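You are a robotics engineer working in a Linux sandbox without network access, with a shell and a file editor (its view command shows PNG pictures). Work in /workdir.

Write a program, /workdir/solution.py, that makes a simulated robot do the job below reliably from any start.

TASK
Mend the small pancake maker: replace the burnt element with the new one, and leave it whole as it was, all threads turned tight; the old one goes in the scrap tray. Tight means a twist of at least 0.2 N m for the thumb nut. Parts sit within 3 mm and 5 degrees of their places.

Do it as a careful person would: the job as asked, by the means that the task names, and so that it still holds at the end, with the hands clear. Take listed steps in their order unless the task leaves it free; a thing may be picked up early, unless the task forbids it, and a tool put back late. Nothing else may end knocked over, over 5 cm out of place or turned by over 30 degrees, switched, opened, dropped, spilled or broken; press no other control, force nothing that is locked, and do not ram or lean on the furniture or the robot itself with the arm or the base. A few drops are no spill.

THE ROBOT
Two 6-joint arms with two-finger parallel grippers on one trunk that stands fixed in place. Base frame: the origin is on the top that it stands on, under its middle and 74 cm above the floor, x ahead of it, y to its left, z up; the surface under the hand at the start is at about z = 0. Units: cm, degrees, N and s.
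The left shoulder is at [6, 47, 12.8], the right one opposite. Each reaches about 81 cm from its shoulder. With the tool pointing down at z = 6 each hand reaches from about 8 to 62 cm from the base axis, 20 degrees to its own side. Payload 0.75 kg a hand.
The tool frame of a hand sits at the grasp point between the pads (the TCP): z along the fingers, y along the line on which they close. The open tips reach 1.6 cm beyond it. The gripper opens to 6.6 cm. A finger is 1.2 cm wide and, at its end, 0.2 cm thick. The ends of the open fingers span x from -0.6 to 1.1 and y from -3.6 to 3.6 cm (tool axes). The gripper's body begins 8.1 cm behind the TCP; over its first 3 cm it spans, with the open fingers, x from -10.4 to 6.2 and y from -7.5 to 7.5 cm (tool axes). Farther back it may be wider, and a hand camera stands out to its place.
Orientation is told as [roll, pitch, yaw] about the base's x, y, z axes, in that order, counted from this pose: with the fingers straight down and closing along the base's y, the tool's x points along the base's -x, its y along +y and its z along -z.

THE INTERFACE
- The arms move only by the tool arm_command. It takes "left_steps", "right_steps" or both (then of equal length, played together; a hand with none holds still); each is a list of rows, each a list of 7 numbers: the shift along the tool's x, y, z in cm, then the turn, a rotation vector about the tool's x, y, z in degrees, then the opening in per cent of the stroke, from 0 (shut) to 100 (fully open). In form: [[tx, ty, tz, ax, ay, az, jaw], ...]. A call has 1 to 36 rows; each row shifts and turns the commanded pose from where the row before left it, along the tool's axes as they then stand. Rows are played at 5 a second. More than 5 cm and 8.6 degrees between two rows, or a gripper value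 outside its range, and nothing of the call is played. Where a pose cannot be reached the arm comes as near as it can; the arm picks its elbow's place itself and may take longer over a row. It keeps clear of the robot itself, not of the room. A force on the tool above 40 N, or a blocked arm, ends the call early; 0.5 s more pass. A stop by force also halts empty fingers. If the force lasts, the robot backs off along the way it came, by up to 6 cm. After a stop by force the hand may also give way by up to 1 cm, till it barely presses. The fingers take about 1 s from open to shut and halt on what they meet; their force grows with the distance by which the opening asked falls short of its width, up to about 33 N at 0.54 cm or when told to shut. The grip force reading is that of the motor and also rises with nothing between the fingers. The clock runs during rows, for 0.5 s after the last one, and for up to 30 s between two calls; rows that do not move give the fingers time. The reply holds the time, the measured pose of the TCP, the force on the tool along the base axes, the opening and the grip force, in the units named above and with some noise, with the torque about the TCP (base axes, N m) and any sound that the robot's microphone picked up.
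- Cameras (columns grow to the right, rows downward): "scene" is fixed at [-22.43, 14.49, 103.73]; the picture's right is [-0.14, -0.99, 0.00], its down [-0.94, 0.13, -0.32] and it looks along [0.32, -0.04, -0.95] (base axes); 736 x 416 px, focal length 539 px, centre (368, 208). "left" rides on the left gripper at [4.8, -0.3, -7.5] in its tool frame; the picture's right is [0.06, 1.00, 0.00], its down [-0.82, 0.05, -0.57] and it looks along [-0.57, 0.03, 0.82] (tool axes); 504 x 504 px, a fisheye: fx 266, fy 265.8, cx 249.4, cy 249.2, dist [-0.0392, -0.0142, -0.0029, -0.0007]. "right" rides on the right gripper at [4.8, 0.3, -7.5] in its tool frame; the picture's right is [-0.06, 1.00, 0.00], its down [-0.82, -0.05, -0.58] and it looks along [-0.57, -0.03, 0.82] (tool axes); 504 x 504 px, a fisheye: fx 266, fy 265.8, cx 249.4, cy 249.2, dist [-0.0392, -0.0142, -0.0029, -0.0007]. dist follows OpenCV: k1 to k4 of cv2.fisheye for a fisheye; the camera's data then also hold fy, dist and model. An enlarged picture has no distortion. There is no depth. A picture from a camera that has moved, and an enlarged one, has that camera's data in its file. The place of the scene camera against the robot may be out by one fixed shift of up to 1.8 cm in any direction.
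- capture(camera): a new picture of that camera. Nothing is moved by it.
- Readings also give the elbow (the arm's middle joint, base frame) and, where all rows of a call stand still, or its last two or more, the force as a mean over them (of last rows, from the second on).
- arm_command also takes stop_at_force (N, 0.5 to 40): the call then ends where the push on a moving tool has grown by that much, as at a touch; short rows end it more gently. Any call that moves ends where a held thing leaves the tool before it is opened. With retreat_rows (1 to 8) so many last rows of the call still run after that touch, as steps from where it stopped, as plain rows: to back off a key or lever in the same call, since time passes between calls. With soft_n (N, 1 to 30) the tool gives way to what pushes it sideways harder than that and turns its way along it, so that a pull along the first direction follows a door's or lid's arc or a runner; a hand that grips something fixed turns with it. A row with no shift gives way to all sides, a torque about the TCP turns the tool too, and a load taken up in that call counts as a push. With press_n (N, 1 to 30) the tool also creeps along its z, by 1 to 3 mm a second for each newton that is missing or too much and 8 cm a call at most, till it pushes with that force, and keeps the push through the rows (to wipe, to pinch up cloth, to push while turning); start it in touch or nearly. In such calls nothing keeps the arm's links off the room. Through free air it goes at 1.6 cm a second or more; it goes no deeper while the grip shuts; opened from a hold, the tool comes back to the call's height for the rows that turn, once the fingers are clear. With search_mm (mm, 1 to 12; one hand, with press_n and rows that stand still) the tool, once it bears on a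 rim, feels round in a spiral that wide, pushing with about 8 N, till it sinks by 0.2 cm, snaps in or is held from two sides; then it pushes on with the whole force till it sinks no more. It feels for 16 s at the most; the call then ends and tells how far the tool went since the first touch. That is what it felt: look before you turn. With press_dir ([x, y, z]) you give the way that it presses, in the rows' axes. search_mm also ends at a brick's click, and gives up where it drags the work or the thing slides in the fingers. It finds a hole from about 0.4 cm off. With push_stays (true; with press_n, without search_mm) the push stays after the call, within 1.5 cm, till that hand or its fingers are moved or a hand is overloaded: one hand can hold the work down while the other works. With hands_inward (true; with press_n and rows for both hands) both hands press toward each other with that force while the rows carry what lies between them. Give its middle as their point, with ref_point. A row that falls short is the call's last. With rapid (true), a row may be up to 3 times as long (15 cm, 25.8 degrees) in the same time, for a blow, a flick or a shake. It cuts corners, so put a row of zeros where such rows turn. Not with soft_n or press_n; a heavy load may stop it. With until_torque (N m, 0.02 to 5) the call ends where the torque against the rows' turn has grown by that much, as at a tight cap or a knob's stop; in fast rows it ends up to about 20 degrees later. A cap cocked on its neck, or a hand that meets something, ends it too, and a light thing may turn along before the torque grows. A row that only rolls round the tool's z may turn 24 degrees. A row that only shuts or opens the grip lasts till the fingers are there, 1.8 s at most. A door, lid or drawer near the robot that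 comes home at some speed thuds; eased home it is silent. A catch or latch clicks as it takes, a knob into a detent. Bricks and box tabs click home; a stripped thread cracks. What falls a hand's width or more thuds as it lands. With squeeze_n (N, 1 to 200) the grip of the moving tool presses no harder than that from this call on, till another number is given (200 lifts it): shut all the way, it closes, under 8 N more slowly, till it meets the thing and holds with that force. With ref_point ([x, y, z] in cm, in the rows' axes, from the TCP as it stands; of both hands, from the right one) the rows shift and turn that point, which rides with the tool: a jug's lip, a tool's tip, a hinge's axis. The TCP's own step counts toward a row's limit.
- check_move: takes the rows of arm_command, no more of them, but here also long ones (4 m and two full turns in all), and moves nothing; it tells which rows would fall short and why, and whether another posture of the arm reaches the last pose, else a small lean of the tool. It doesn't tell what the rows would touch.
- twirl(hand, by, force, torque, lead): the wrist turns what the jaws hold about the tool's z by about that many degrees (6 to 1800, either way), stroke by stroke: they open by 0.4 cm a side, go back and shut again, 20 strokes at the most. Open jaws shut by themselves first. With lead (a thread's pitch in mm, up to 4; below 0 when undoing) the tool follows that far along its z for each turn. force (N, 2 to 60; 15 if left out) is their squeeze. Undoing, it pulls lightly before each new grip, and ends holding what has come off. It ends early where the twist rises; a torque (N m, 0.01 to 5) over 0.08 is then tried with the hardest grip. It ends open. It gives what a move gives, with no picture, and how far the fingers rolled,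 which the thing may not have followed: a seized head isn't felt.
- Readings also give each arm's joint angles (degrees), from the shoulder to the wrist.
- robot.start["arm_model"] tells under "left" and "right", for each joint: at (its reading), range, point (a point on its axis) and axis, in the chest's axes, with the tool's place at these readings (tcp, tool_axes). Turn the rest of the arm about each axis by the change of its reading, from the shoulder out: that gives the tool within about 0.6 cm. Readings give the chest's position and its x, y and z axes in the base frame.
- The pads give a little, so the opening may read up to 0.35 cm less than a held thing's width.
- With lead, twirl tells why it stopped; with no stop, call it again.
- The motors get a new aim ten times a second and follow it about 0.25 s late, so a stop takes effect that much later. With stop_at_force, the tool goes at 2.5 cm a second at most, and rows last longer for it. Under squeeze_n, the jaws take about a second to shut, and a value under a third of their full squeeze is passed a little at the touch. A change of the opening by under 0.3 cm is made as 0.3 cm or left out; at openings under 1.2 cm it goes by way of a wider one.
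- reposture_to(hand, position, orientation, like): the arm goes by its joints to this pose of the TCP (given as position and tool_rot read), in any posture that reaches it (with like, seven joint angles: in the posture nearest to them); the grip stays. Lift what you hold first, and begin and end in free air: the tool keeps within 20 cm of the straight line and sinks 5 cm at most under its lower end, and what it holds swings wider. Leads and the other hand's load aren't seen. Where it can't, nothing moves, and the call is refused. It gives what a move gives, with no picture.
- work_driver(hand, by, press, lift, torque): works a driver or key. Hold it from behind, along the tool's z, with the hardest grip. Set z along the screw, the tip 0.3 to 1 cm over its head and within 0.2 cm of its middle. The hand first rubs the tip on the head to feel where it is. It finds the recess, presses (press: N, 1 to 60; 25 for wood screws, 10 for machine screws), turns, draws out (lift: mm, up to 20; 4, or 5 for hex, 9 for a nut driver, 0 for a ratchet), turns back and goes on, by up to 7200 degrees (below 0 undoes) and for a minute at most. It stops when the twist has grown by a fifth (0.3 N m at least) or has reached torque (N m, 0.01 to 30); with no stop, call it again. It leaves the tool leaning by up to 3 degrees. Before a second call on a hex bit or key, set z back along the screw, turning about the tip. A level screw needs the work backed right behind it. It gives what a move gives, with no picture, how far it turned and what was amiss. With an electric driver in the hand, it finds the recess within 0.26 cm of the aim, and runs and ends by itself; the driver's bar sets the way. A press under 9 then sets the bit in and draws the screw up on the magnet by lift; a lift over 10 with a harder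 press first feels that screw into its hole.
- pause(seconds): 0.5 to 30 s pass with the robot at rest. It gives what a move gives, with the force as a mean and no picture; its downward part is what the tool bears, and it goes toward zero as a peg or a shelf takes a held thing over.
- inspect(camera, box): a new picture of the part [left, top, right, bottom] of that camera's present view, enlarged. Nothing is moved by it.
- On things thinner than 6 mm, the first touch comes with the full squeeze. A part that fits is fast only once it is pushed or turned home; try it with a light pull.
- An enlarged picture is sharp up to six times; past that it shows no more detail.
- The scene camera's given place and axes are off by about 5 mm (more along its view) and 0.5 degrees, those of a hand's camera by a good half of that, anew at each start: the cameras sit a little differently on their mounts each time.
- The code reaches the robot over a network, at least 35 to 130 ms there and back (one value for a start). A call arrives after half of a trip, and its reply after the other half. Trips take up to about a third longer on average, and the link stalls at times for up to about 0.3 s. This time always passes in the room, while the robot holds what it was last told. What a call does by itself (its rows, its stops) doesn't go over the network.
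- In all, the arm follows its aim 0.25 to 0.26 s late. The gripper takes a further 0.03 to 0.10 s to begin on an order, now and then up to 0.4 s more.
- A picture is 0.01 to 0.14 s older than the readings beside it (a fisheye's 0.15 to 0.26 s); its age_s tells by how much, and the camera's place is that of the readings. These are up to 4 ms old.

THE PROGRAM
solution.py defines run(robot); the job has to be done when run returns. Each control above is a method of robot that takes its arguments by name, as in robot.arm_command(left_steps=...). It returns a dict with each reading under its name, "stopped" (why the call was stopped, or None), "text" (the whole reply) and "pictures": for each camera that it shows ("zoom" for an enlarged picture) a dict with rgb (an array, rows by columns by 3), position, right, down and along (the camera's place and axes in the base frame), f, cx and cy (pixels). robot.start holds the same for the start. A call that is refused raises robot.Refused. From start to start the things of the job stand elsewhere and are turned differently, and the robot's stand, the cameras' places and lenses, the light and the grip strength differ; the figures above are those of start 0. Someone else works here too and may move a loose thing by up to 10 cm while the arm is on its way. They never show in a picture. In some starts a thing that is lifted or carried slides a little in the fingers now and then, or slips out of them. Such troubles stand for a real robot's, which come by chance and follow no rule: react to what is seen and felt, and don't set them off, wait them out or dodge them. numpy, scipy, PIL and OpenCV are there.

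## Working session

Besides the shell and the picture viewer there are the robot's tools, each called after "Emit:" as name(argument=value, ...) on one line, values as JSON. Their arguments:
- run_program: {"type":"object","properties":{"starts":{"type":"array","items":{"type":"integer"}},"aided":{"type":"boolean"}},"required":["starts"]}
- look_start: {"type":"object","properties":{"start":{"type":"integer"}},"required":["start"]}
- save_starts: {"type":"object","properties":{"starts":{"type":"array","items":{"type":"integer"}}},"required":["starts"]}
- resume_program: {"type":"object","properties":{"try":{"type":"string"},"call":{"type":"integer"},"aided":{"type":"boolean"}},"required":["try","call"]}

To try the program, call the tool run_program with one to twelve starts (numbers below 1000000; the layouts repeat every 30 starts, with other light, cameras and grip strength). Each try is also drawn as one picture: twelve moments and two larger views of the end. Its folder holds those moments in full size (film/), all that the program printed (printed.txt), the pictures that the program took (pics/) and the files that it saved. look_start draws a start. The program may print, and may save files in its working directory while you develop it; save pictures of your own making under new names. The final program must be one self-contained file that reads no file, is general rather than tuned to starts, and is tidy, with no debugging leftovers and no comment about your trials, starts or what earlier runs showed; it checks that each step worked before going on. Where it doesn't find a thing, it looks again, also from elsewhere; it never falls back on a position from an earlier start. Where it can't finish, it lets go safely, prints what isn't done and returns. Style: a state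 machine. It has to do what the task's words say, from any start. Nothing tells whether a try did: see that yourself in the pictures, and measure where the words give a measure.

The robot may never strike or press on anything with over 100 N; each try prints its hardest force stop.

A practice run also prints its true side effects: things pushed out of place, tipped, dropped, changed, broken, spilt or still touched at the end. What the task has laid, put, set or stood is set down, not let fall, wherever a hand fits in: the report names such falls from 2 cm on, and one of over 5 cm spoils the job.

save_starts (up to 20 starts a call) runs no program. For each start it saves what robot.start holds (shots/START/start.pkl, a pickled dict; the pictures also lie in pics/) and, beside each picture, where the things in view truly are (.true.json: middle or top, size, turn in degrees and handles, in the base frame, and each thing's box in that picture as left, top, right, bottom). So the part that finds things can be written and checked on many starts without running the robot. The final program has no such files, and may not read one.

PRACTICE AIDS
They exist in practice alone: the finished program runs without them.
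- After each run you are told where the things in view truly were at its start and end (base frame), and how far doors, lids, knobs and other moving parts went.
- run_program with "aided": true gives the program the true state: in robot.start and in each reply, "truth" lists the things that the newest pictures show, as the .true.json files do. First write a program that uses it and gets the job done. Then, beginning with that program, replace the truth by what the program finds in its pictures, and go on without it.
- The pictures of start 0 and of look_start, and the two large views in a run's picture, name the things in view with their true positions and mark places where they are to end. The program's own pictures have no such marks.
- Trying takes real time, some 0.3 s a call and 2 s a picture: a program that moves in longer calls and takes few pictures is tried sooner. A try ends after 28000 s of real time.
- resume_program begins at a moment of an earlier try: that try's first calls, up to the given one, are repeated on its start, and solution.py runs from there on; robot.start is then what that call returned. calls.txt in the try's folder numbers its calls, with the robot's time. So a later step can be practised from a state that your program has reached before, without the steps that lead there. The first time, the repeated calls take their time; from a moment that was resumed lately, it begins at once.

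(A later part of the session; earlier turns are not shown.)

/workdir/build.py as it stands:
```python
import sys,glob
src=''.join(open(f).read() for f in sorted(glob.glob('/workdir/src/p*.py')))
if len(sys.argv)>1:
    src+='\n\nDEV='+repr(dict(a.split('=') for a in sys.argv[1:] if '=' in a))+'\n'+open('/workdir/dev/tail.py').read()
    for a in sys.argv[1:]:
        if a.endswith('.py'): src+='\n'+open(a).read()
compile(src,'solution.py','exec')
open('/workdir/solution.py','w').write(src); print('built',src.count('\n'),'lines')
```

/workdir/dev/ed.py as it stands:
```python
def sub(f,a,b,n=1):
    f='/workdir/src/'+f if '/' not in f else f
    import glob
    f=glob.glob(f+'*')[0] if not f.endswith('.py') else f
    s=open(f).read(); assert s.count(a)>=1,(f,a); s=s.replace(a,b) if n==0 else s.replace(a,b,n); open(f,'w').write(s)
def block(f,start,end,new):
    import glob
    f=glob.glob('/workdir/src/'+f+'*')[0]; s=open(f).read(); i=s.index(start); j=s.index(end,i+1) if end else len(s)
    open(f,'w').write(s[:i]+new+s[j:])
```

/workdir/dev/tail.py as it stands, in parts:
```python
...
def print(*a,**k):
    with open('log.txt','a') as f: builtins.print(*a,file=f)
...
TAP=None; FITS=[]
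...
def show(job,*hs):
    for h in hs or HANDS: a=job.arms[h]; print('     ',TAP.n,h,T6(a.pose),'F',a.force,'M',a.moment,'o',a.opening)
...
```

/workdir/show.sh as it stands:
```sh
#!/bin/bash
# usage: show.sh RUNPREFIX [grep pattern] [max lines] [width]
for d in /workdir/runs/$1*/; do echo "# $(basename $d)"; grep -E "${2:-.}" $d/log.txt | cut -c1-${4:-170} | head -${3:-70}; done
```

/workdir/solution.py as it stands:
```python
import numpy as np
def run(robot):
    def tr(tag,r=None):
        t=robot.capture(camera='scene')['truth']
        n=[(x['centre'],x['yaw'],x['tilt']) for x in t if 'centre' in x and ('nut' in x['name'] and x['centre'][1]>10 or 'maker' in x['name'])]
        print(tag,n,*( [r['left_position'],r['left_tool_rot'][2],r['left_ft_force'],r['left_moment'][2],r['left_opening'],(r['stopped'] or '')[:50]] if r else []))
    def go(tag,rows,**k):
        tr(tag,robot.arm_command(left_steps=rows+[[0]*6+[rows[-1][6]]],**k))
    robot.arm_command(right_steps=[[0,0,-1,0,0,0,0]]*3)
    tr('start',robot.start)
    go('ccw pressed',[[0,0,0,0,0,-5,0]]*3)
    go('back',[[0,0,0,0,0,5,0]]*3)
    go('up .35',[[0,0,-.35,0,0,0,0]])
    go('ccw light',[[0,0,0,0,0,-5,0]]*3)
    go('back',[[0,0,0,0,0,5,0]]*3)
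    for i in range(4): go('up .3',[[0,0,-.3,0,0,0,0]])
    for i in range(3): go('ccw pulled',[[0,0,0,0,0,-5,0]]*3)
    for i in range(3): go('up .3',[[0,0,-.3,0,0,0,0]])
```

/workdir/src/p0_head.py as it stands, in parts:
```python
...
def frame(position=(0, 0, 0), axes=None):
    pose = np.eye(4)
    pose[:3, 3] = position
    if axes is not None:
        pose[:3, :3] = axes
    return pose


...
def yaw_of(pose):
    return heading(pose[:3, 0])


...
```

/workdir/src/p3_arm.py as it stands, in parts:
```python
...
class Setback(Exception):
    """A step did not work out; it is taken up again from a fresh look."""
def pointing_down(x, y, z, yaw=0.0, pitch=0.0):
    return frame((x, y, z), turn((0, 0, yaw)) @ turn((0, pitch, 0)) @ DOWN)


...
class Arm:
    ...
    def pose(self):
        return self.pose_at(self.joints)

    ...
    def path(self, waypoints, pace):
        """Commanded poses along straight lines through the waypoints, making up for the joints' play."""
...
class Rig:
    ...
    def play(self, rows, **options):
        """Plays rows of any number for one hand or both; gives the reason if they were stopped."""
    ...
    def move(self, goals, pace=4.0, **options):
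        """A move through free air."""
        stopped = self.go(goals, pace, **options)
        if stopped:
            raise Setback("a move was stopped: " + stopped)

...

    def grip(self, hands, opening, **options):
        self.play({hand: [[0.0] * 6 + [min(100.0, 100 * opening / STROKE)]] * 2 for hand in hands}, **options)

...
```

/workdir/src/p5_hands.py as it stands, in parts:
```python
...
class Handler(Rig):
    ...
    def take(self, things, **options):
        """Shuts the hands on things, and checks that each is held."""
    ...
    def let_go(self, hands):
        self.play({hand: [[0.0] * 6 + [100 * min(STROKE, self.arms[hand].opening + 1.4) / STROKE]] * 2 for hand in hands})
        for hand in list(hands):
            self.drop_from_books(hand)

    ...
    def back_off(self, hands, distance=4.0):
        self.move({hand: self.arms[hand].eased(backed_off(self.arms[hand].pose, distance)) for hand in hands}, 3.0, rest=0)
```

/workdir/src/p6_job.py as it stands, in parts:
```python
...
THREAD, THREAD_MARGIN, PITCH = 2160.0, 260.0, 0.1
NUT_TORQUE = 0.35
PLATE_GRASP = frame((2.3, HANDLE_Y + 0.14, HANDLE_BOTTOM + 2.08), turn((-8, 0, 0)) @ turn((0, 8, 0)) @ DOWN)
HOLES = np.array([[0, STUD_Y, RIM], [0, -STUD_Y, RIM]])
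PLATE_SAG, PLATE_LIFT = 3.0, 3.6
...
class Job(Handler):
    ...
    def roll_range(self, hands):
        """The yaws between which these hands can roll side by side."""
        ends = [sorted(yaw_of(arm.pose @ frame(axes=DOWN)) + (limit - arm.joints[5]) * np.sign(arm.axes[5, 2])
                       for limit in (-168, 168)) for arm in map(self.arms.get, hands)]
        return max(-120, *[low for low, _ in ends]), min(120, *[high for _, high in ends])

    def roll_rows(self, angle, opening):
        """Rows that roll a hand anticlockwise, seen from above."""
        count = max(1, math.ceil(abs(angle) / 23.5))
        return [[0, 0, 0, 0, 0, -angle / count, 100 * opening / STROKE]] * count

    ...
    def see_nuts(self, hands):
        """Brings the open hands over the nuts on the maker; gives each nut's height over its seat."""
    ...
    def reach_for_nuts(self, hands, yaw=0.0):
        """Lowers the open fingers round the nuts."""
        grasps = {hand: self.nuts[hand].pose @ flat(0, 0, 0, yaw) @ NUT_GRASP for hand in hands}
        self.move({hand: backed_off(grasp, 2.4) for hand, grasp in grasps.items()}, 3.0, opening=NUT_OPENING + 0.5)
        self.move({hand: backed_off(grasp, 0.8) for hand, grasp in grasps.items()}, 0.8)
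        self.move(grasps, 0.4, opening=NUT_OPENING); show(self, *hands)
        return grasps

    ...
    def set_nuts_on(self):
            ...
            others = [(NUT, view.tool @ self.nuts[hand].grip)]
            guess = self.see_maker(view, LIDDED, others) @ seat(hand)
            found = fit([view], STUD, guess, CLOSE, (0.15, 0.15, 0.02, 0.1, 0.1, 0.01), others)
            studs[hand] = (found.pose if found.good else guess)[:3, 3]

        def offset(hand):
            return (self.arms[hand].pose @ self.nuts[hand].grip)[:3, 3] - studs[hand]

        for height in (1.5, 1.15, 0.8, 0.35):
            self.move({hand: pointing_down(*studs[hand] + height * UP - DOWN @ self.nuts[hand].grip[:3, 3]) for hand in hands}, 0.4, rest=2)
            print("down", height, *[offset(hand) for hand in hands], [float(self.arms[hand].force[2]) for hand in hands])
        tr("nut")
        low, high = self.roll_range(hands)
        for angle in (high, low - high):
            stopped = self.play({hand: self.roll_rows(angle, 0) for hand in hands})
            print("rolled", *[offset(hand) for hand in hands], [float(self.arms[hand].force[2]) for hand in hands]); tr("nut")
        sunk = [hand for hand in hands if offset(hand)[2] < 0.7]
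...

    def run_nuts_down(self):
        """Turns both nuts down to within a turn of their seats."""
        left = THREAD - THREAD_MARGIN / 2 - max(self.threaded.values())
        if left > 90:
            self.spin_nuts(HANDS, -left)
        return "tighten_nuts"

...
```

Emit:
resume_program(try="039_start18", call=236, aided=true)

```text
start 18: the program ran to its end; ended at 374 s after 32 calls; force stops 0; side effects: pm nut0 is still touched; pm nut1 is still touched; picture: runs/040_start18/film.png
truly, at the start (base frame, cm): well plate middle [27.0, 11.0, 4.2], turned -90.0 degrees; new element middle [6.7, -22.5, 1.5], turned -59.0 degrees; thumb nut middle [27.0, 21.4, 6.0], turned -90.0 degrees; thumb nut middle [27.0, 0.6, 6.0], turned -90.0 degrees; scrap tray top [37.0, -16.5, 0.4], turned -90.0 degrees; leaflet middle [51.8, 19.7, 13.3], turned -84.0 degrees; scrap tray middle [37.0, -16.5, 1.8], turned -90.0 degrees; card insert middle [20.0, -16.0, 1.4], turned -90.0 degrees; small pancake maker middle [26.8, 11.0, 2.9], turned -90.0 degrees
truly, at the end (base frame, cm): well plate middle [26.7, 11.0, 4.2], turned -89.0 degrees; thumb nut middle [26.6, 21.6, 7.9], turned -127.0 degrees; thumb nut middle [26.5, 0.3, 8.4], turned 176.0 degrees; burnt element middle [37.2, -16.7, 1.9], turned 90.0 degrees; scrap tray top [37.0, -16.5, 0.4], turned -90.0 degrees; small pancake maker middle [26.5, 11.0, 2.9], turned -88.0 degrees; card insert middle [20.0, -16.0, 1.4], turned -90.0 degrees; scrap tray middle [37.0, -16.5, 1.8], turned -90.0 degrees; leaflet middle [51.8, 19.7, 13.3], turned -84.0 degrees
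start [([27.0, 21.3, 6.6], -162.0, 0), ([26.7, 10.9, 2.9], -90.0, 0)] [27.18, 21.49, 7.65] -1.6 [-1.2, 2.2, 12.5] -0.04 2.33 
ccw pressed [([27.0, 21.3, 6.6], -161.0, 0), ([26.7, 10.9, 2.9], -90.0, 0)] [27.03, 21.44, 7.62] 9.8 [-2.6, 4.8, 11.6] -0.49 2.42 
back [([27.0, 21.3, 6.6], -172.0, 0), ([26.7, 10.9, 2.9], -90.0, 0)] [27.03, 21.49, 7.61] -1.4 [-2.6, 4.0, 14.0] 0.01 2.42 
up .35 [([27.0, 21.3, 6.6], -172.0, 0), ([26.7, 10.9, 2.9], -90.0, 0)] [27.03, 21.49, 7.63] -1.5 [-0.6, 0.9, 3.1] 0.03 2.42 
ccw light [([27.0, 21.3, 6.6], -161.0, 0), ([26.7, 10.9, 2.9], -90.0, 0)] [27.01, 21.43, 7.63] 10.4 [1.6, 0.7, 0.7] -0.39 2.42 
back [([27.0, 21.3, 6.6], -172.0, 0), ([26.7, 10.9, 2.9], -90.0, 0)] [27.0, 21.49, 7.61] -1.2 [-0.6, 1.5, 3.6] -0.02 2.42 
up .3 [([27.0, 21.3, 6.6], -172.0, 0), ([26.7, 10.9, 2.9], -90.0, 0)] [26.99, 21.49, 7.62] -1.3 [0.9, 0.3, -6.4] -0.08 2.42 
up .3 [([26.8, 21.3, 6.6], -172.0, 0), ([26.6, 10.9, 2.9], -90.0, 0)] [26.81, 21.54, 7.65] -1.4 [0.4, -1.8, -8.0] -0.01 2.42 
up .3 [([26.6, 21.4, 6.7], -172.0, 0), ([26.6, 11.0, 2.9], -89.0, 0)] [26.63, 21.55, 7.73] -1.6 [0.8, -1.6, -8.8] 0.01 2.42 
up .3 [([26.5, 21.3, 6.8], -172.0, 1), ([26.5, 11.0, 3.0], -89.0, 1)] [26.52, 21.52, 7.85] -1.7 [0.1, -2.1, -9.9] 0.03 2.39 
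ccw pulled [([26.6, 21.5, 6.9], -158.0, 1), ([26.5, 11.0, 2.9], -88.0, 0)] [26.66, 21.59, 7.96] 12.9 [-0.8, -0.3, -2.1] 0.01 2.39 
ccw pulled [([26.6, 21.5, 7.0], -143.0, 1), ([26.5, 11.0, 2.9], -88.0, 0)] [26.69, 21.56, 8.02] 27.8 [1.4, -0.4, -1.9] -0.01 2.39 
ccw pulled [([26.6, 21.6, 7.0], -127.0, 2), ([26.5, 11.0, 2.9], -88.0, 0)] [26.72, 21.58, 8.05] 43.2 [1.4, -0.9, -1.2] -0.02 2.39 
up .3 [([26.6, 21.6, 7.2], -127.0, 2), ([26.5, 11.0, 2.9], -88.0, 0)] [26.72, 21.56, 8.21] 43.2 [1.2, -0.5, -2.4] 0.01 2.39 
up .3 [([26.6, 21.6, 7.5], -127.0, 2), ([26.5, 11.0, 2.9], -88.0, 0)] [26.71, 21.59, 8.5] 43.2 [0.1, -0.4, -2.1] 0.03 2.39 
up .3 [([26.6, 21.6, 7.9], -127.0, 2), ([26.5, 11.0, 2.9], -88.0, 0)] [26.73, 21.61, 8.89] 43.3 [0.3, -0.2, -1.7] -0.02 2.39
```

```bash
cd /workdir && cat > /tmp/x.py <<'EOF'
import numpy as np
def run(robot):
    def tr(tag,r=None,h='right'):
        t=robot.capture(camera='scene')['truth']
        n=[(x['centre'],x['yaw'],x['tilt']) for x in t if 'centre' in x and ('nut' in x['name'] or 'maker' in x['name'])]
        print(tag,n,*( [r['t'],r[h+'_position'],r[h+'_tool_rot'][2],r[h+'_ft_force'],r[h+'_moment'][2],r[h+'_opening'],[l for l in r['text'].split('\n') if not l.startswith(('left_','right_','chest','t:'))]] if r else []))
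    tr('start',robot.start)
    tr('search',robot.arm_command(right_steps=[[0]*7]*2,press_n=8,search_mm=3))
    tr('twirl',robot.twirl(hand='right',by=1800,lead=1,torque=0.35))
    tr('twirl',robot.twirl(hand='right',by=720,lead=1,torque=0.35))
    tr('twirl',robot.twirl(hand='right',by=720,lead=1,torque=0.35))
    tr('twirl',robot.twirl(hand='right',by=720,lead=1,torque=0.5))
    tr('twirl',robot.twirl(hand='right',by=720,lead=1,torque=0.7))
    tr('twirl',robot.twirl(hand='right',by=720,lead=1,torque=1.0))
EOF
cp /tmp/x.py solution.py
```

```text
(no output)
```

Emit:
resume_program(try="039_start18", call=236, aided=true)

```text
start 18: the program ran to its end; ended at 401 s after 15 calls; force stops 0; side effects: pm nut0 is still touched; picture: runs/041_start18/film.png
truly, at the start (base frame, cm): well plate middle [27.0, 11.0, 4.2], turned -90.0 degrees; new element middle [6.7, -22.5, 1.5], turned -59.0 degrees; thumb nut middle [27.0, 21.4, 6.0], turned -90.0 degrees; thumb nut middle [27.0, 0.6, 6.0], turned -90.0 degrees; scrap tray top [37.0, -16.5, 0.4], turned -90.0 degrees; leaflet middle [51.8, 19.7, 13.3], turned -84.0 degrees; scrap tray middle [37.0, -16.5, 1.8], turned -90.0 degrees; card insert middle [20.0, -16.0, 1.4], turned -90.0 degrees; small pancake maker middle [26.8, 11.0, 2.9], turned -90.0 degrees
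truly, at the end (base frame, cm): well plate middle [26.9, 10.8, 4.2], turned -91.0 degrees; thumb nut middle [27.0, 21.3, 6.6], turned -161.0 degrees; thumb nut middle [26.5, -1.2, 6.1], turned 172.0 degrees; burnt element middle [37.2, -16.7, 1.9], turned 90.0 degrees; scrap tray top [37.0, -16.5, 0.4], turned -90.0 degrees; small pancake maker middle [26.7, 10.9, 2.9], turned -90.0 degrees; card insert middle [20.0, -16.0, 1.4], turned -90.0 degrees; scrap tray middle [37.0, -16.5, 1.8], turned -90.0 degrees; leaflet middle [51.8, 19.7, 13.3], turned -84.0 degrees
start [([27.0, 21.3, 6.6], -162.0, 0), ([26.7, 0.6, 6.9], 176.0, 1), ([26.7, 10.9, 2.9], -90.0, 0)] 353.8 [26.49, 1.14, 8.31] -1.2 [-0.5, 0.6, 13.7] 0.0 2.48 ['taken']
search [([27.0, 21.3, 6.6], -161.0, 0), ([26.7, 0.3, 6.9], 175.0, 1), ([26.7, 10.9, 2.9], -90.0, 0)] 370.6 [26.48, 0.82, 8.29] -1.8 [1.3, 7.2, 9.7] 0.02 2.48 ["right joints allow a turn about the tool's z of: [100.0, -240.0]", 'the right tool went since the first touch: [-0.01, -0.31, -0.01]']
twirl [([27.0, 21.3, 6.6], -161.0, 0), ([26.5, -1.2, 6.1], 172.0, 90), ([26.7, 10.9, 2.9], -90.0, 0)] 390.2 [26.3, 0.83, 8.24] -84.6 [-0.6, -0.7, 0.0] 0.02 0.0 ['fingers rolled: 60.0', 'strokes: 1', 'stopped: the grip shut on nothing']
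twirl [([27.0, 21.3, 6.6], -161.0, 0), ([26.5, -1.2, 6.1], 172.0, 90), ([26.7, 10.9, 2.9], -90.0, 0)] 392.4 [26.29, 0.82, 8.23] -84.6 [0.3, -0.1, 0.7] 0.01 0.0 ['fingers rolled: 0.0', 'strokes: 0', 'stopped: the jaws are shut, and hold nothing']
twirl [([27.0, 21.3, 6.6], -161.0, 0), ([26.5, -1.2, 6.1], 172.0, 90), ([26.7, 10.9, 2.9], -90.0, 0)] 394.5 [26.29, 0.82, 8.23] -84.6 [0.3, -1.1, -0.1] 0.05 0.0 ['fingers rolled: 0.0', 'strokes: 0', 'stopped: the jaws are shut, and hold nothing']
twirl [([27.0, 21.3, 6.6], -161.0, 0), ([26.5, -1.2, 6.1], 172.0, 90), ([26.7, 10.9, 2.9], -90.0, 0)] 396.9 [26.29, 0.81, 8.22] -84.6 [0.6, -0.8, -0.3] 0.0 0.0 ['fingers rolled: 0.0', 'strokes: 0', 'stopped: the jaws are shut, and hold nothing']
twirl [([27.0, 21.3, 6.6], -161.0, 0), ([26.5, -1.2, 6.1], 172.0, 90), ([26.7, 10.9, 2.9], -90.0, 0)] 399.0 [26.29, 0.81, 8.21] -84.6 [-0.1, -0.5, 0.6] 0.0 0.0 ['fingers rolled: 0.0', 'strokes: 0', 'stopped: the jaws are shut, and hold nothing']
twirl [([27.0, 21.3, 6.6], -161.0, 0), ([26.5, -1.2, 6.1], 172.0, 90), ([26.7, 10.9, 2.9], -90.0, 0)] 401.2 [26.28, 0.81, 8.2] -84.6 [-0.2, -0.6, 0.5] -0.01 0.0 ['fingers rolled: 0.0', 'strokes: 0', 'stopped: the jaws are shut, and hold nothing']
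```

```bash
cd /workdir && cat > /tmp/x.py <<'EOF'
import numpy as np
def run(robot):
    def tr(tag,r=None,h='right'):
        t=robot.capture(camera='scene')['truth']
        n=[(x['centre'],x['yaw'],x['tilt']) for x in t if 'centre' in x and ('nut' in x['name'] and x['centre'][1]<10 or 'maker' in x['name'])]
        print(tag,n,*( [r['t'],r[h+'_position'],r[h+'_tool_rot'][2],r[h+'_ft_force'],r[h+'_moment'][2],r[h+'_opening'],[l for l in r['text'].split('\n') if not l.startswith(('left_','right_','right j','chest','t:'))]] if r else []))
    r=robot.start; tr('start',r)
    goal=np.array(r['right_position'][:2])+[.12,-.14]
    for i in range(6):
        d=1.5*(goal-r['right_position'][:2])
        r=robot.arm_command(right_steps=[[-d[0]/3,d[1]/3,0,0,0,0,0]]*3); tr('nudge',r)
        if r['right_position'][2]<8.15: break
    else: return
    tr('twirl',robot.twirl(hand='right',by=1800,lead=1,torque=0.35))
    tr('twirl',robot.twirl(hand='right',by=720,lead=1,torque=0.35))
    tr('twirl',robot.twirl(hand='right',by=720,lead=1,torque=0.35))
    tr('twirl',robot.twirl(hand='right',by=720,lead=1,torque=0.5))
    tr('twirl',robot.twirl(hand='right',by=720,lead=1,torque=0.7))
    tr('twirl',robot.twirl(hand='right',by=720,lead=1,torque=1.0))
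EOF
cp /tmp/x.py solution.py
```

```text
(no output)
```

Emit:
resume_program(try="039_start18", call=236, aided=true)

```text
start 18: the program ran to its end; ended at 636 s after 23 calls; force stops 0; side effects: pm nut0 is still touched; picture: runs/042_start18/film.png
truly, at the start (base frame, cm): well plate middle [27.0, 11.0, 4.2], turned -90.0 degrees; new element middle [6.7, -22.5, 1.5], turned -59.0 degrees; thumb nut middle [27.0, 21.4, 6.0], turned -90.0 degrees; thumb nut middle [27.0, 0.6, 6.0], turned -90.0 degrees; scrap tray top [37.0, -16.5, 0.4], turned -90.0 degrees; leaflet middle [51.8, 19.7, 13.3], turned -84.0 degrees; scrap tray middle [37.0, -16.5, 1.8], turned -90.0 degrees; card insert middle [20.0, -16.0, 1.4], turned -90.0 degrees; small pancake maker middle [26.8, 11.0, 2.9], turned -90.0 degrees
truly, at the end (base frame, cm): well plate middle [27.0, 10.3, 4.2], turned -87.0 degrees; thumb nut middle [26.6, 20.6, 6.6], turned -159.0 degrees; thumb nut middle [27.5, -0.1, 6.1], turned 46.0 degrees; burnt element middle [37.2, -16.7, 1.9], turned 90.0 degrees; scrap tray top [37.0, -16.5, 0.4], turned -90.0 degrees; small pancake maker middle [26.8, 10.2, 2.9], turned -88.0 degrees; card insert middle [20.0, -16.0, 1.4], turned -90.0 degrees; scrap tray middle [37.0, -16.5, 1.8], turned -90.0 degrees; leaflet middle [51.8, 19.7, 13.3], turned -84.0 degrees
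start [([26.7, 0.6, 6.9], 176.0, 1), ([26.7, 10.9, 2.9], -90.0, 0)] 353.8 [26.49, 1.14, 8.31] -1.2 [-0.5, 0.6, 13.7] 0.0 2.48 ['taken']
nudge [([26.7, 0.7, 6.9], 176.0, 1), ([26.7, 10.9, 2.9], -90.0, 0)] 355.1 [26.5, 1.14, 8.31] -1.3 [1.4, 3.7, 11.3] -0.02 2.48 []
nudge [([26.7, 0.6, 6.9], 176.0, 1), ([26.7, 10.9, 2.9], -90.0, 0)] 356.3 [26.5, 1.12, 8.31] -1.1 [1.3, 5.3, 11.9] -0.01 2.48 []
nudge [([26.7, 0.6, 6.9], 176.0, 1), ([26.7, 10.9, 2.9], -90.0, 0)] 357.6 [26.52, 1.07, 8.3] -0.9 [0.3, 6.6, 11.6] 0.0 2.48 []
nudge [([26.8, 0.5, 6.8], 176.0, 1), ([26.7, 10.9, 2.9], -90.0, 0)] 358.8 [26.52, 1.0, 8.3] -0.8 [0.9, 3.4, 10.9] 0.01 2.48 []
nudge [([26.8, 0.4, 6.7], 176.0, 2), ([26.7, 10.9, 2.9], -90.0, 0)] 360.1 [26.65, 0.88, 8.11] -0.9 [0.7, 5.7, 2.4] 0.03 2.48 []
twirl [([26.7, 0.4, 6.4], 124.0, 0), ([26.7, 10.8, 2.9], -91.0, 0)] 435.8 [26.69, 0.91, 7.79] -80.3 [-1.1, -2.9, -0.6] -0.04 6.6 ['fingers rolled: 777.0', 'strokes: 6']
twirl [([26.5, 0.3, 6.2], 127.0, 0), ([26.6, 10.7, 2.9], -91.0, 0)] 510.0 [26.48, 0.79, 7.01] -77.0 [-0.6, -0.6, -0.6] 0.01 6.6 ['fingers rolled: 720.0', 'strokes: 5']
twirl [([27.9, 0.0, 6.0], -33.0, 0), ([27.0, 10.4, 2.9], -86.0, 0)] 602.5 [26.42, 1.51, 7.53] 144.7 [1.1, 2.0, -0.1] -0.05 6.6 ['fingers rolled: 551.0', 'strokes: 6', 'stopped: it turns too hard, or the strokes slip, at about 0.21 N m']
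twirl [([27.5, -0.1, 6.1], 46.0, 0), ([26.8, 10.2, 2.9], -88.0, 0)] 631.9 [25.82, 2.2, 7.38] 125.9 [-0.3, 0.0, 1.2] 0.02 0.0 ['fingers rolled: 18.0', 'strokes: 1', 'stopped: the grip shut on nothing']
twirl [([27.5, -0.1, 6.1], 46.0, 0), ([26.8, 10.2, 2.9], -88.0, 0)] 634.0 [25.81, 2.19, 7.36] 125.9 [0.2, 0.0, 0.6] -0.02 0.0 ['fingers rolled: 0.0', 'strokes: 0', 'stopped: the jaws are shut, and hold nothing']
twirl [([27.5, -0.1, 6.1], 46.0, 0), ([26.8, 10.2, 2.9], -88.0, 0)] 636.2 [25.81, 2.18, 7.34] 125.9 [0.0, 0.8, -0.7] 0.02 0.0 ['fingers rolled: 0.0', 'strokes: 0', 'stopped: the jaws are shut, and hold nothing']
```

```bash
cd /workdir && cat > /tmp/e.py <<'EOF'
import sys; sys.path.insert(0,'dev')
from ed import *
block('p6','        for height in (1.5, 1.15, 0.8, 0.35):','    def run_nuts_down','''        for height in (1.5, 1.15, 0.8, 0.45):
            self.move({hand: pointing_down(*studs[hand] + height * UP - DOWN @ self.nuts[hand].grip[:3, 3]) for hand in hands}, 0.4, rest=2)
            print("down", height, *[offset(hand) for hand in hands], [float(self.arms[hand].force[2]) for hand in hands])
        for aim in NUT_SEARCH:
            caught = [hand for hand in hands if offset(hand)[2] > 0.72]
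            if not caught:
                break
            self.nudge({hand: np.r_[np.clip(2.0 * (aim - offset(hand)[:2]), -0.3, 0.3), -0.02 * max(0.0, 5 - self.arms[hand].force[2])]
                        for hand in caught})
            print("nudged", *[offset(hand) for hand in hands], [float(self.arms[hand].force[2]) for hand in hands])
        self.nudge({hand: -0.03 * max(0.0, 8 - self.arms[hand].force[2]) * UP for hand in hands}); tr("nut")
        angle = self.roll_range(hands)[0]
        stopped = self.play({hand: self.roll_rows(angle, 0) for hand in hands})
        print("rolled", *[offset(hand) for hand in hands], [float(self.arms[hand].force[2]) for hand in hands]); tr("nut")
        sunk = [hand for hand in hands if offset(hand)[2] < 0.7]
        self.nudge({hand: (0.25 if hand in sunk else 1.5) * UP for hand in hands})
        for hand in sunk:
            self.on_stud.add(hand)
            self.threaded[hand] = -angle
        if sunk:
            self.let_go(sunk)
            self.back_off(sunk, 3.0)
        if stopped or sunk != hands:
            raise Setback("a nut does not go onto its stud")
        return "run_nuts_down"

''')
sub('p6','NUT_TORQUE = 0.35\n','''NUT_TORQUE = 0.35
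NUT_SEARCH = np.array([(0, 0)] * 4 + [aim for aim in ((0.2, 0), (0, 0.2), (-0.2, 0), (0, -0.2)) for _ in range(2)])
''')
sub('p3','''    def grip(self, hands''','''    def nudge(self, shifts, **options):
        """Shifts the hands' commanded poses, which changes how hard they press on what they touch."""
        return self.play({hand: [[*shift @ self.arms[hand].pose[:3, :3] / 2, 0, 0, 0, self.arms[hand].jaw]] * 2
                          for hand, shift in shifts.items()}, **options)

    def grip(self, hands''')
EOF
python3 /tmp/e.py; cat > /tmp/t.py <<'EOF'
def dev_fit_nuts(self):
    self.on_stud,self.tight=set(),set()
    return 'set_nuts_on'
def dev_tighten_nuts(self):
    self.see_nuts(HANDS)
    low,high=self.roll_range(HANDS)
    self.reach_for_nuts(HANDS,high)
    self.take(self.nuts)
    self.play({h:self.roll_rows(-90,0) for h in HANDS},until_torque=0.1); show(self)
    for i in range(22):
        self.heard=''
        self.play({h:[[0,0,0,0,0,2.5,0]]*2+[[0]*7] for h in HANDS})
        r=TAP.capture(camera='scene'); 
        print(i,[(round(yaw_of(a.pose@frame(axes=DOWN)),1),float(a.moment[2]),a.opening) for a in self.arms.values()],[(t['centre'][2],t['yaw']) for t in r['truth'] if 'centre' in t and ('nut' in t['name'] or 'maker' in t['name'])],self.heard)
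    raise Halt
EOF
python3 build.py ck=36:fit_nuts /tmp/t.py
```

```text
built 1700 lines
```

Emit:
resume_program(try="036_start18", call=221, aided=true)

```text
start 18: the program ran to its end; ended at 475 s after 103 calls; force stops 0; side effects: pm nut0 is still touched; pm nut1 is still touched; picture: runs/043_start18/film.png
truly, at the start (base frame, cm): well plate middle [27.0, 11.0, 4.2], turned -90.0 degrees; new element middle [6.7, -22.5, 1.5], turned -59.0 degrees; thumb nut middle [27.0, 21.4, 6.0], turned -90.0 degrees; thumb nut middle [27.0, 0.6, 6.0], turned -90.0 degrees; scrap tray top [37.0, -16.5, 0.4], turned -90.0 degrees; leaflet middle [51.8, 19.7, 13.3], turned -84.0 degrees; scrap tray middle [37.0, -16.5, 1.8], turned -90.0 degrees; card insert middle [20.0, -16.0, 1.4], turned -90.0 degrees; small pancake maker middle [26.8, 11.0, 2.9], turned -90.0 degrees
truly, at the end (base frame, cm): well plate middle [26.8, 10.8, 4.2], turned -91.0 degrees; thumb nut middle [27.0, 21.2, 6.0], turned -107.0 degrees; thumb nut middle [26.7, 0.5, 6.0], turned -163.0 degrees; burnt element middle [37.2, -16.7, 1.9], turned 90.0 degrees; scrap tray top [37.0, -16.5, 0.4], turned -90.0 degrees; small pancake maker middle [26.6, 10.9, 2.9], turned -91.0 degrees; card insert middle [20.0, -16.0, 1.4], turned -90.0 degrees; scrap tray middle [37.0, -16.5, 1.8], turned -90.0 degrees; leaflet middle [51.8, 19.7, 13.3], turned -84.0 degrees
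END 324
```

```bash
cd /workdir && ./show.sh 043 '.' 110 200 | grep -v '(2.*fit'
```

```text
# 043_start18
resumed /workdir/runs/036_start18/ck_221_fit_nuts.pkl
== fit_nuts at call 221 t 333
== set_nuts_on at call 221 t 333
      227 left [30.77 35.03  2.73  0.06  0.11  0.17] F [-0.4 -0.1  1.3] M [ 0.08  0.09 -0.02] o 3.69
      227 right [32.23 -1.02  2.38 -0.12  0.44  0.05] F [1.3 2.1 0.8] M [-0.06  0.    0.03] o 3.69
down 1.5 [-0.07  0.03  1.56] [ 0.22 -0.1   1.6 ] [-0.6, -0.5]
down 1.15 [-0.09 -0.05  1.18] [ 0.05 -0.01  1.44] [1.4, -0.4]
down 0.8 [ 0.11 -0.02  0.75] [-0.22  0.02  0.78] [1.6, 3.9]
down 0.45 [ 0.04 -0.02  0.51] [-0.21  0.04  0.78] [6.1, 6.4]
nudged [ 0.04 -0.02  0.51] [-0.2   0.04  0.78] [7.5, 6.9]
nudged [ 0.04 -0.02  0.51] [-0.18  0.04  0.78] [7.1, 6.7]
nudged [ 0.04 -0.02  0.51] [-0.13  0.06  0.78] [7.7, 6.2]
nudged [ 0.03 -0.03  0.51] [ 0.09 -0.04  0.49] [7.4, 2.8]
      TRUE thumb nut [27.0, 21.3, 6.6] yaw -163.0 tilt 0 
      TRUE thumb nut [26.9, 0.5, 6.6] yaw 176.0 tilt 0 
rolled [-0.07 -0.1   0.49] [-0.01 -0.06  0.48] [8.3, 7.0]
      TRUE thumb nut [27.0, 21.3, 6.6] yaw 99.0 tilt 0 
      TRUE thumb nut [26.9, 0.5, 6.6] yaw 78.0 tilt 0 
== run_nuts_down at call 246 t 363
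nut heights {'left': np.float64(0.723399687056415), 'right': np.float64(0.7182809669292975)} {'left': np.float64(99.11099374381476), 'right': np.float64(99.11099374381476)}
      TRUE thumb nut [27.0, 21.3, 6.6] yaw 99.0 tilt 0 
      TRUE thumb nut [26.9, 0.5, 6.6] yaw 79.0 tilt 0 
      253 left [ 26.8   21.49   8.41   0.3    0.01 116.87] F [0.4 0.7 1.9] M [0.05 0.08 0.03] o 3.69
      253 right [ 26.43   0.73   8.46  -0.18  -0.47 116.84] F [0.  1.3 1.3] M [-0.07  0.08  0.  ] o 3.69
      255 left [ 26.68  21.51   8.16   0.12  -0.31 116.69] F [-0.3 -0.2  0.8] M [ 0.02 -0.02  0.01] o 3.72
      255 right [ 26.46   0.62   8.09  -0.4    0.11 116.44] F [-0.2 -1.3  0.6] M [ 0.   -0.01 -0.01] o 3.66
      257 left [ 26.55  21.63   8.04   0.64  -0.36 116.59] F [0.3 0.7 0.5] M [-0.08 -0.06  0.01] o 3.66
      257 right [ 26.39   0.5    7.94  -0.47   0.44 116.44] F [-0.7 -2.7 -0.2] M [0.02 0.02 0.02] o 3.69
      259 left [ 26.53  21.58   8.     0.64  -0.36 116.39] F [ 0.   0.8 -0.6] M [-0.01 -0.08 -0.01] o 3.72
      259 right [ 26.36   0.54   7.9   -0.61   0.68 116.35] F [-1.8 -4.9 -1.3] M [ 0.05 -0.04  0.01] o 3.66
      261 left [ 26.58  21.55   8.07   0.6   -0.46 116.78] F [-1.3  1.6 -0.3] M [-0.1  -0.03  0.  ] o 3.75
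      261 right [ 26.32   0.64   8.09  -0.44   0.72 116.26] F [-2.4 -4.4 -0.1] M [0.06 0.01 0.05] o 3.75
      263 left [ 26.53  21.48   8.14   0.85  -0.48 116.36] F [-1.4  1.5  0. ] M [ 0.01 -0.02 -0.04] o 3.66
      263 right [ 26.4    0.7    8.09  -0.57   0.51 116.56] F [-1.1 -2.   0.2] M [-0.01 -0.06  0.  ] o 3.69
      265 left [ 26.59  21.48   8.15   0.77  -0.58 116.06] F [-2.7  1.5 -0.1] M [ 0.02  0.03 -0.01] o 3.75
      265 right [ 26.5    0.68   8.07  -0.56   0.51 116.46] F [-0.3 -1.9 -0.9] M [0.06 0.03 0.01] o 3.69
      267 left [ 26.75  21.39   8.14   0.44  -0.23 116.68] F [-1.4  2.2  0.7] M [ 0.06  0.08 -0.02] o 3.69
      267 right [ 26.42   0.78   7.89  -0.43   0.27 116.65] F [ 0.1  0.1 -0.6] M [0.05 0.   0.02] o 3.69
      269 left [ 26.8   21.27   8.04   0.12  -0.32 116.69] F [-0.2 -0.1  0.4] M [0.04 0.06 0.  ] o 3.69
      269 right [ 26.35   0.72   7.87  -0.5    0.6  116.65] F [-0.2 -0.1 -0.3] M [ 0.07  0.02 -0.05] o 3.72
      271 left [ 26.78  21.67   7.93   0.69   1.09 -97.51] F [-2.9  4.5  1.9] M [ 0.18 -0.34  0.01] o 2.45
      271 right [ 26.23   0.57   7.79  -1.17  -0.66 -97.35] F [-2.3 -3.2  0.9] M [0.06 0.32 0.06] o 2.48
== tighten_nuts at call 271 t 430
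nut heights {'left': np.float64(0.15199261055607227), 'right': np.float64(0.270916582839857)} {'left': np.float64(2029.9999999999998), 'right': np.float64(2029.9999999999998)}
      TRUE thumb nut [27.0, 21.3, 6.1] yaw 88.0 tilt 0 
      TRUE thumb nut [26.7, 0.5, 6.1] yaw 37.0 tilt 0 
      278 left [ 26.76  21.51   7.79  -0.1   -0.48 117.02] F [ 0.7 -0.3  0.7] M [0.06 0.11 0.  ] o 3.69
      278 right [ 26.11   0.68   7.94   0.01  -0.17 117.12] F [0.5 1.3 1.8] M [-0.07  0.04  0.01] o 3.69
      280 left [26.72 21.45  7.77  0.03 -0.28 27.58] F [-0.8 -0.9  1.9] M [-0.04 -0.02  0.05] o 2.36
      280 right [26.23  0.65  7.74 -0.07 -0.14 27.4 ] F [ 0.3 -0.5  2.8] M [-0.14 -0.11 -0.02] o 2.45
0 [(22.3, 0.01, 2.36), (22.4, 0.03, 2.45)] [(6.0, -5.0), (6.0, -58.0), (2.9, -91.0)] 
1 [(17.4, 0.04, 2.33), (17.7, 0.07, 2.45)] [(6.0, -10.0), (6.0, -63.0), (2.9, -91.0)] 
2 [(12.5, 0.01, 2.33), (12.3, 0.01, 2.45)] [(6.0, -15.0), (6.0, -68.0), (2.9, -91.0)] 
3 [(7.2, 0.04, 2.33), (7.3, -0.01, 2.45)] [(6.0, -20.0), (6.0, -73.0), (2.9, -91.0)] 
4 [(2.3, 0.0, 2.33), (2.2, 0.04, 2.45)] [(6.0, -24.0), (6.0, -78.0), (2.9, -91.0)] 
5 [(-2.4, 0.04, 2.33), (-2.8, 0.04, 2.45)] [(6.0, -29.0), (6.0, -83.0), (2.9, -91.0)] 
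6 [(-7.7, 0.07, 2.33), (-7.8, 0.05, 2.45)] [(6.0, -34.0), (6.0, -88.0), (2.9, -91.0)] 
7 [(-12.6, 0.02, 2.33), (-12.9, 0.03, 2.45)] [(6.0, -39.0), (6.0, -93.0), (2.9, -91.0)] 
8 [(-17.3, -0.05, 2.33), (-17.8, 0.03, 2.45)] [(6.0, -43.0), (6.0, -98.0), (2.9, -91.0)] 
9 [(-22.6, 0.02, 2.33), (-22.7, 0.04, 2.45)] [(6.0, -49.0), (6.0, -103.0), (2.9, -91.0)] 
10 [(-27.4, 0.03, 2.33), (-27.6, 0.06, 2.45)] [(6.0, -53.0), (6.0, -108.0), (2.9, -91.0)] 
11 [(-32.7, 0.04, 2.33), (-32.8, 0.0, 2.45)] [(6.0, -58.0), (6.0, -113.0), (2.9, -91.0)] 
12 [(-37.4, 0.03, 2.33), (-37.6, 0.04, 2.45)] [(6.0, -63.0), (6.0, -118.0), (2.9, -91.0)] 
13 [(-42.4, 0.03, 2.33), (-42.7, 0.06, 2.45)] [(6.0, -68.0), (6.0, -123.0), (2.9, -91.0)] 
14 [(-47.5, 0.01, 2.33), (-47.6, 0.03, 2.45)] [(6.0, -73.0), (6.0, -128.0), (2.9, -91.0)] 
15 [(-52.8, -0.06, 2.33), (-52.5, 0.08, 2.45)] [(6.0, -78.0), (6.0, -133.0), (2.9, -91.0)] 
16 [(-57.4, 0.05, 2.33), (-57.7, 0.0, 2.45)] [(6.0, -82.0), (6.0, -138.0), (2.9, -91.0)] 
17 [(-62.6, 0.05, 2.33), (-62.9, 0.01, 2.45)] [(6.0, -88.0), (6.0, -143.0), (2.9, -91.0)] 
18 [(-67.7, 0.04, 2.33), (-67.6, 0.02, 2.45)] [(6.0, -93.0), (6.0, -148.0), (2.9, -91.0)] 
19 [(-72.7, 0.0, 2.33), (-72.9, 0.01, 2.45)] [(6.0, -97.0), (6.0, -153.0), (2.9, -91.0)] 
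20 [(-77.6, 0.02, 2.33), (-77.6, 0.04, 2.45)] [(6.0, -102.0), (6.0, -158.0), (2.9, -91.0)] 
21 [(-82.5, 0.04, 2.33), (-82.9, 0.03, 2.45)] [(6.0, -107.0), (6.0, -163.0), (2.9, -91.0)] 
END call 324 t 474.4 real 241
```

```bash
cd /workdir && cat > /tmp/x.py <<'EOF'
import numpy as np
def run(robot):
    def both(rows,**k): return robot.arm_command(left_steps=rows,right_steps=rows,**k)
    def tr(tag,r):
        t=robot.capture(camera='scene')['truth']
        print(tag,[(r[h+'_tool_rot'][2],r[h+'_moment'][2],r[h+'_opening']) for h in('left','right')],[(x['yaw']) for x in t if 'centre' in x and ('nut' in x['name'] or 'maker' in x['name'])],[l for l in r['text'].split('\n') if 'heard' in l or 'stopped' in l] or '')
    both([[0]*6+[56]]+[[0,0,0,0,0,-22,56]]*9); both([[0]*7]*2)
    for i in range(36): tr(i,both([[0,0,0,0,0,2.5,0]]*2+[[0]*7]))
EOF
cp /tmp/x.py solution.py
```

```text
(no output)
```

Emit:
resume_program(try="043_start18", call=324, aided=true)

```text
start 18: the program ran to its end; ended at 525 s after 74 calls; force stops 0; side effects: pm nut0 is still touched; pm nut1 is still touched; picture: runs/044_start18/film.png
truly, at the start (base frame, cm): well plate middle [27.0, 11.0, 4.2], turned -90.0 degrees; new element middle [6.7, -22.5, 1.5], turned -59.0 degrees; thumb nut middle [27.0, 21.4, 6.0], turned -90.0 degrees; thumb nut middle [27.0, 0.6, 6.0], turned -90.0 degrees; scrap tray top [37.0, -16.5, 0.4], turned -90.0 degrees; leaflet middle [51.8, 19.7, 13.3], turned -84.0 degrees; scrap tray middle [37.0, -16.5, 1.8], turned -90.0 degrees; card insert middle [20.0, -16.0, 1.4], turned -90.0 degrees; small pancake maker middle [26.8, 11.0, 2.9], turned -90.0 degrees
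truly, at the end (base frame, cm): well plate middle [26.9, 10.7, 4.2], turned -93.0 degrees; thumb nut middle [27.3, 21.1, 6.0], turned 146.0 degrees; thumb nut middle [26.5, 0.3, 6.0], turned 120.0 degrees; burnt element middle [37.2, -16.7, 1.9], turned 90.0 degrees; scrap tray top [37.0, -16.5, 0.4], turned -90.0 degrees; small pancake maker middle [26.7, 10.7, 2.9], turned -92.0 degrees; card insert middle [20.0, -16.0, 1.4], turned -90.0 degrees; scrap tray middle [37.0, -16.5, 1.8], turned -90.0 degrees; leaflet middle [51.8, 19.7, 13.3], turned -84.0 degrees
.1, 0.0, 2.42)] [-111.0, -170.0, -91.0] 
1 [(104.0, 0.03, 2.48), (104.1, 0.03, 2.42)] [-117.0, -175.0, -91.0] 
2 [(99.2, 0.0, 2.48), (99.2, 0.07, 2.42)] [-121.0, -180.0, -91.0] 
3 [(93.8, 0.02, 2.48), (94.4, 0.13, 2.42)] [-127.0, 175.0, -91.0] 
4 [(89.2, 0.01, 2.48), (89.7, 0.1, 2.42)] [-131.0, 171.0, -91.0] 
5 [(84.2, 0.06, 2.48), (84.9, 0.16, 2.42)] [-136.0, 166.0, -91.0] 
6 [(79.1, 0.0, 2.48), (80.4, 0.21, 2.42)] [-141.0, 161.0, -91.0] 
7 [(73.9, 0.03, 2.48), (75.6, 0.26, 2.42)] [-146.0, 156.0, -91.0] 
8 [(69.2, 0.05, 2.48), (71.2, 0.31, 2.42)] [-151.0, 152.0, -91.0] 
9 [(64.3, 0.04, 2.48), (66.6, 0.43, 2.42)] [-156.0, 147.0, -91.0] 
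10 [(59.4, 0.1, 2.48), (62.2, 0.47, 2.42)] [-161.0, 143.0, -91.0] 
11 [(54.8, 0.12, 2.48), (57.6, 0.52, 2.42)] [-165.0, 139.0, -91.0] 
12 [(50.1, 0.17, 2.48), (53.1, 0.6, 2.42)] [-170.0, 135.0, -91.0] 
13 [(45.2, 0.2, 2.48), (47.6, 0.53, 2.45)] [-175.0, 135.0, -91.0] 
14 [(40.8, 0.25, 2.48), (42.2, 0.46, 2.42)] [-179.0, 134.0, -91.0] 
15 [(35.9, 0.25, 2.48), (38.4, 0.64, 2.42)] [179.0, 132.0, -91.0] 
16 [(30.4, 0.21, 2.42), (33.8, 0.69, 2.42)] [179.0, 129.0, -91.0] 
17 [(25.1, 0.14, 2.39), (26.3, 0.31, 2.33)] [178.0, 129.0, -91.0] 
18 [(20.7, 0.24, 2.33), (22.4, 0.43, 2.26)] [178.0, 128.0, -91.0] 
19 [(16.3, 0.34, 2.33), (17.3, 0.44, 2.26)] [175.0, 128.0, -91.0] 
20 [(11.9, 0.43, 2.33), (12.5, 0.47, 2.23)] [171.0, 128.0, -91.0] 
21 [(7.1, 0.44, 2.33), (9.4, 0.78, 2.2)] [167.0, 126.0, -91.0] 
22 [(2.4, 0.52, 2.33), (4.7, 0.79, 2.2)] [163.0, 123.0, -91.0] 
23 [(-2.3, 0.57, 2.33), (-5.7, -0.02, 1.98)] [159.0, 121.0, -91.0] 
24 [(-7.0, 0.63, 2.33), (-9.9, 0.02, 1.89)] [155.0, 121.0, -91.0] 
25 [(-11.0, 0.67, 2.33), (-14.4, 0.06, 1.8)] [152.0, 121.0, -91.0] 
26 [(-17.0, 0.62, 2.36), (-18.9, 0.2, 1.74)] [149.0, 121.0, -91.0] 
27 [(-22.6, 0.52, 2.42), (-22.6, 0.32, 1.71)] [149.0, 121.0, -91.0] 
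28 [(-28.1, 0.02, 2.45), (-29.5, -0.01, 0.0)] [148.0, 121.0, -91.0] ['stopped in row 3 (right hand): the held thing left the tool; the commanded pose is now the measured one']
29 [(-30.0, 0.44, 2.45), (-34.3, 0.04, 0.0)] [148.0, 121.0, -91.0] 
30 [(-35.4, 0.37, 2.45), (-39.1, 0.0, 0.0)] [147.0, 121.0, -91.0] 
31 [(-40.9, 0.34, 2.39), (-43.9, 0.04, 0.0)] [147.0, 121.0, -91.0] 
32 [(-45.8, 0.34, 2.33), (-49.0, 0.0, 0.0)] [147.0, 121.0, -91.0] 
33 [(-50.5, 0.37, 2.29), (-54.0, 0.0, 0.0)] [146.0, 120.0, -92.0] 
34 [(-54.8, 0.39, 2.29), (-59.0, 0.01, 0.0)] [146.0, 120.0, -92.0] 
35 [(-60.5, 0.3, 2.29), (-63.9, 0.01, 0.0)] [146.0, 120.0, -92.0]
```

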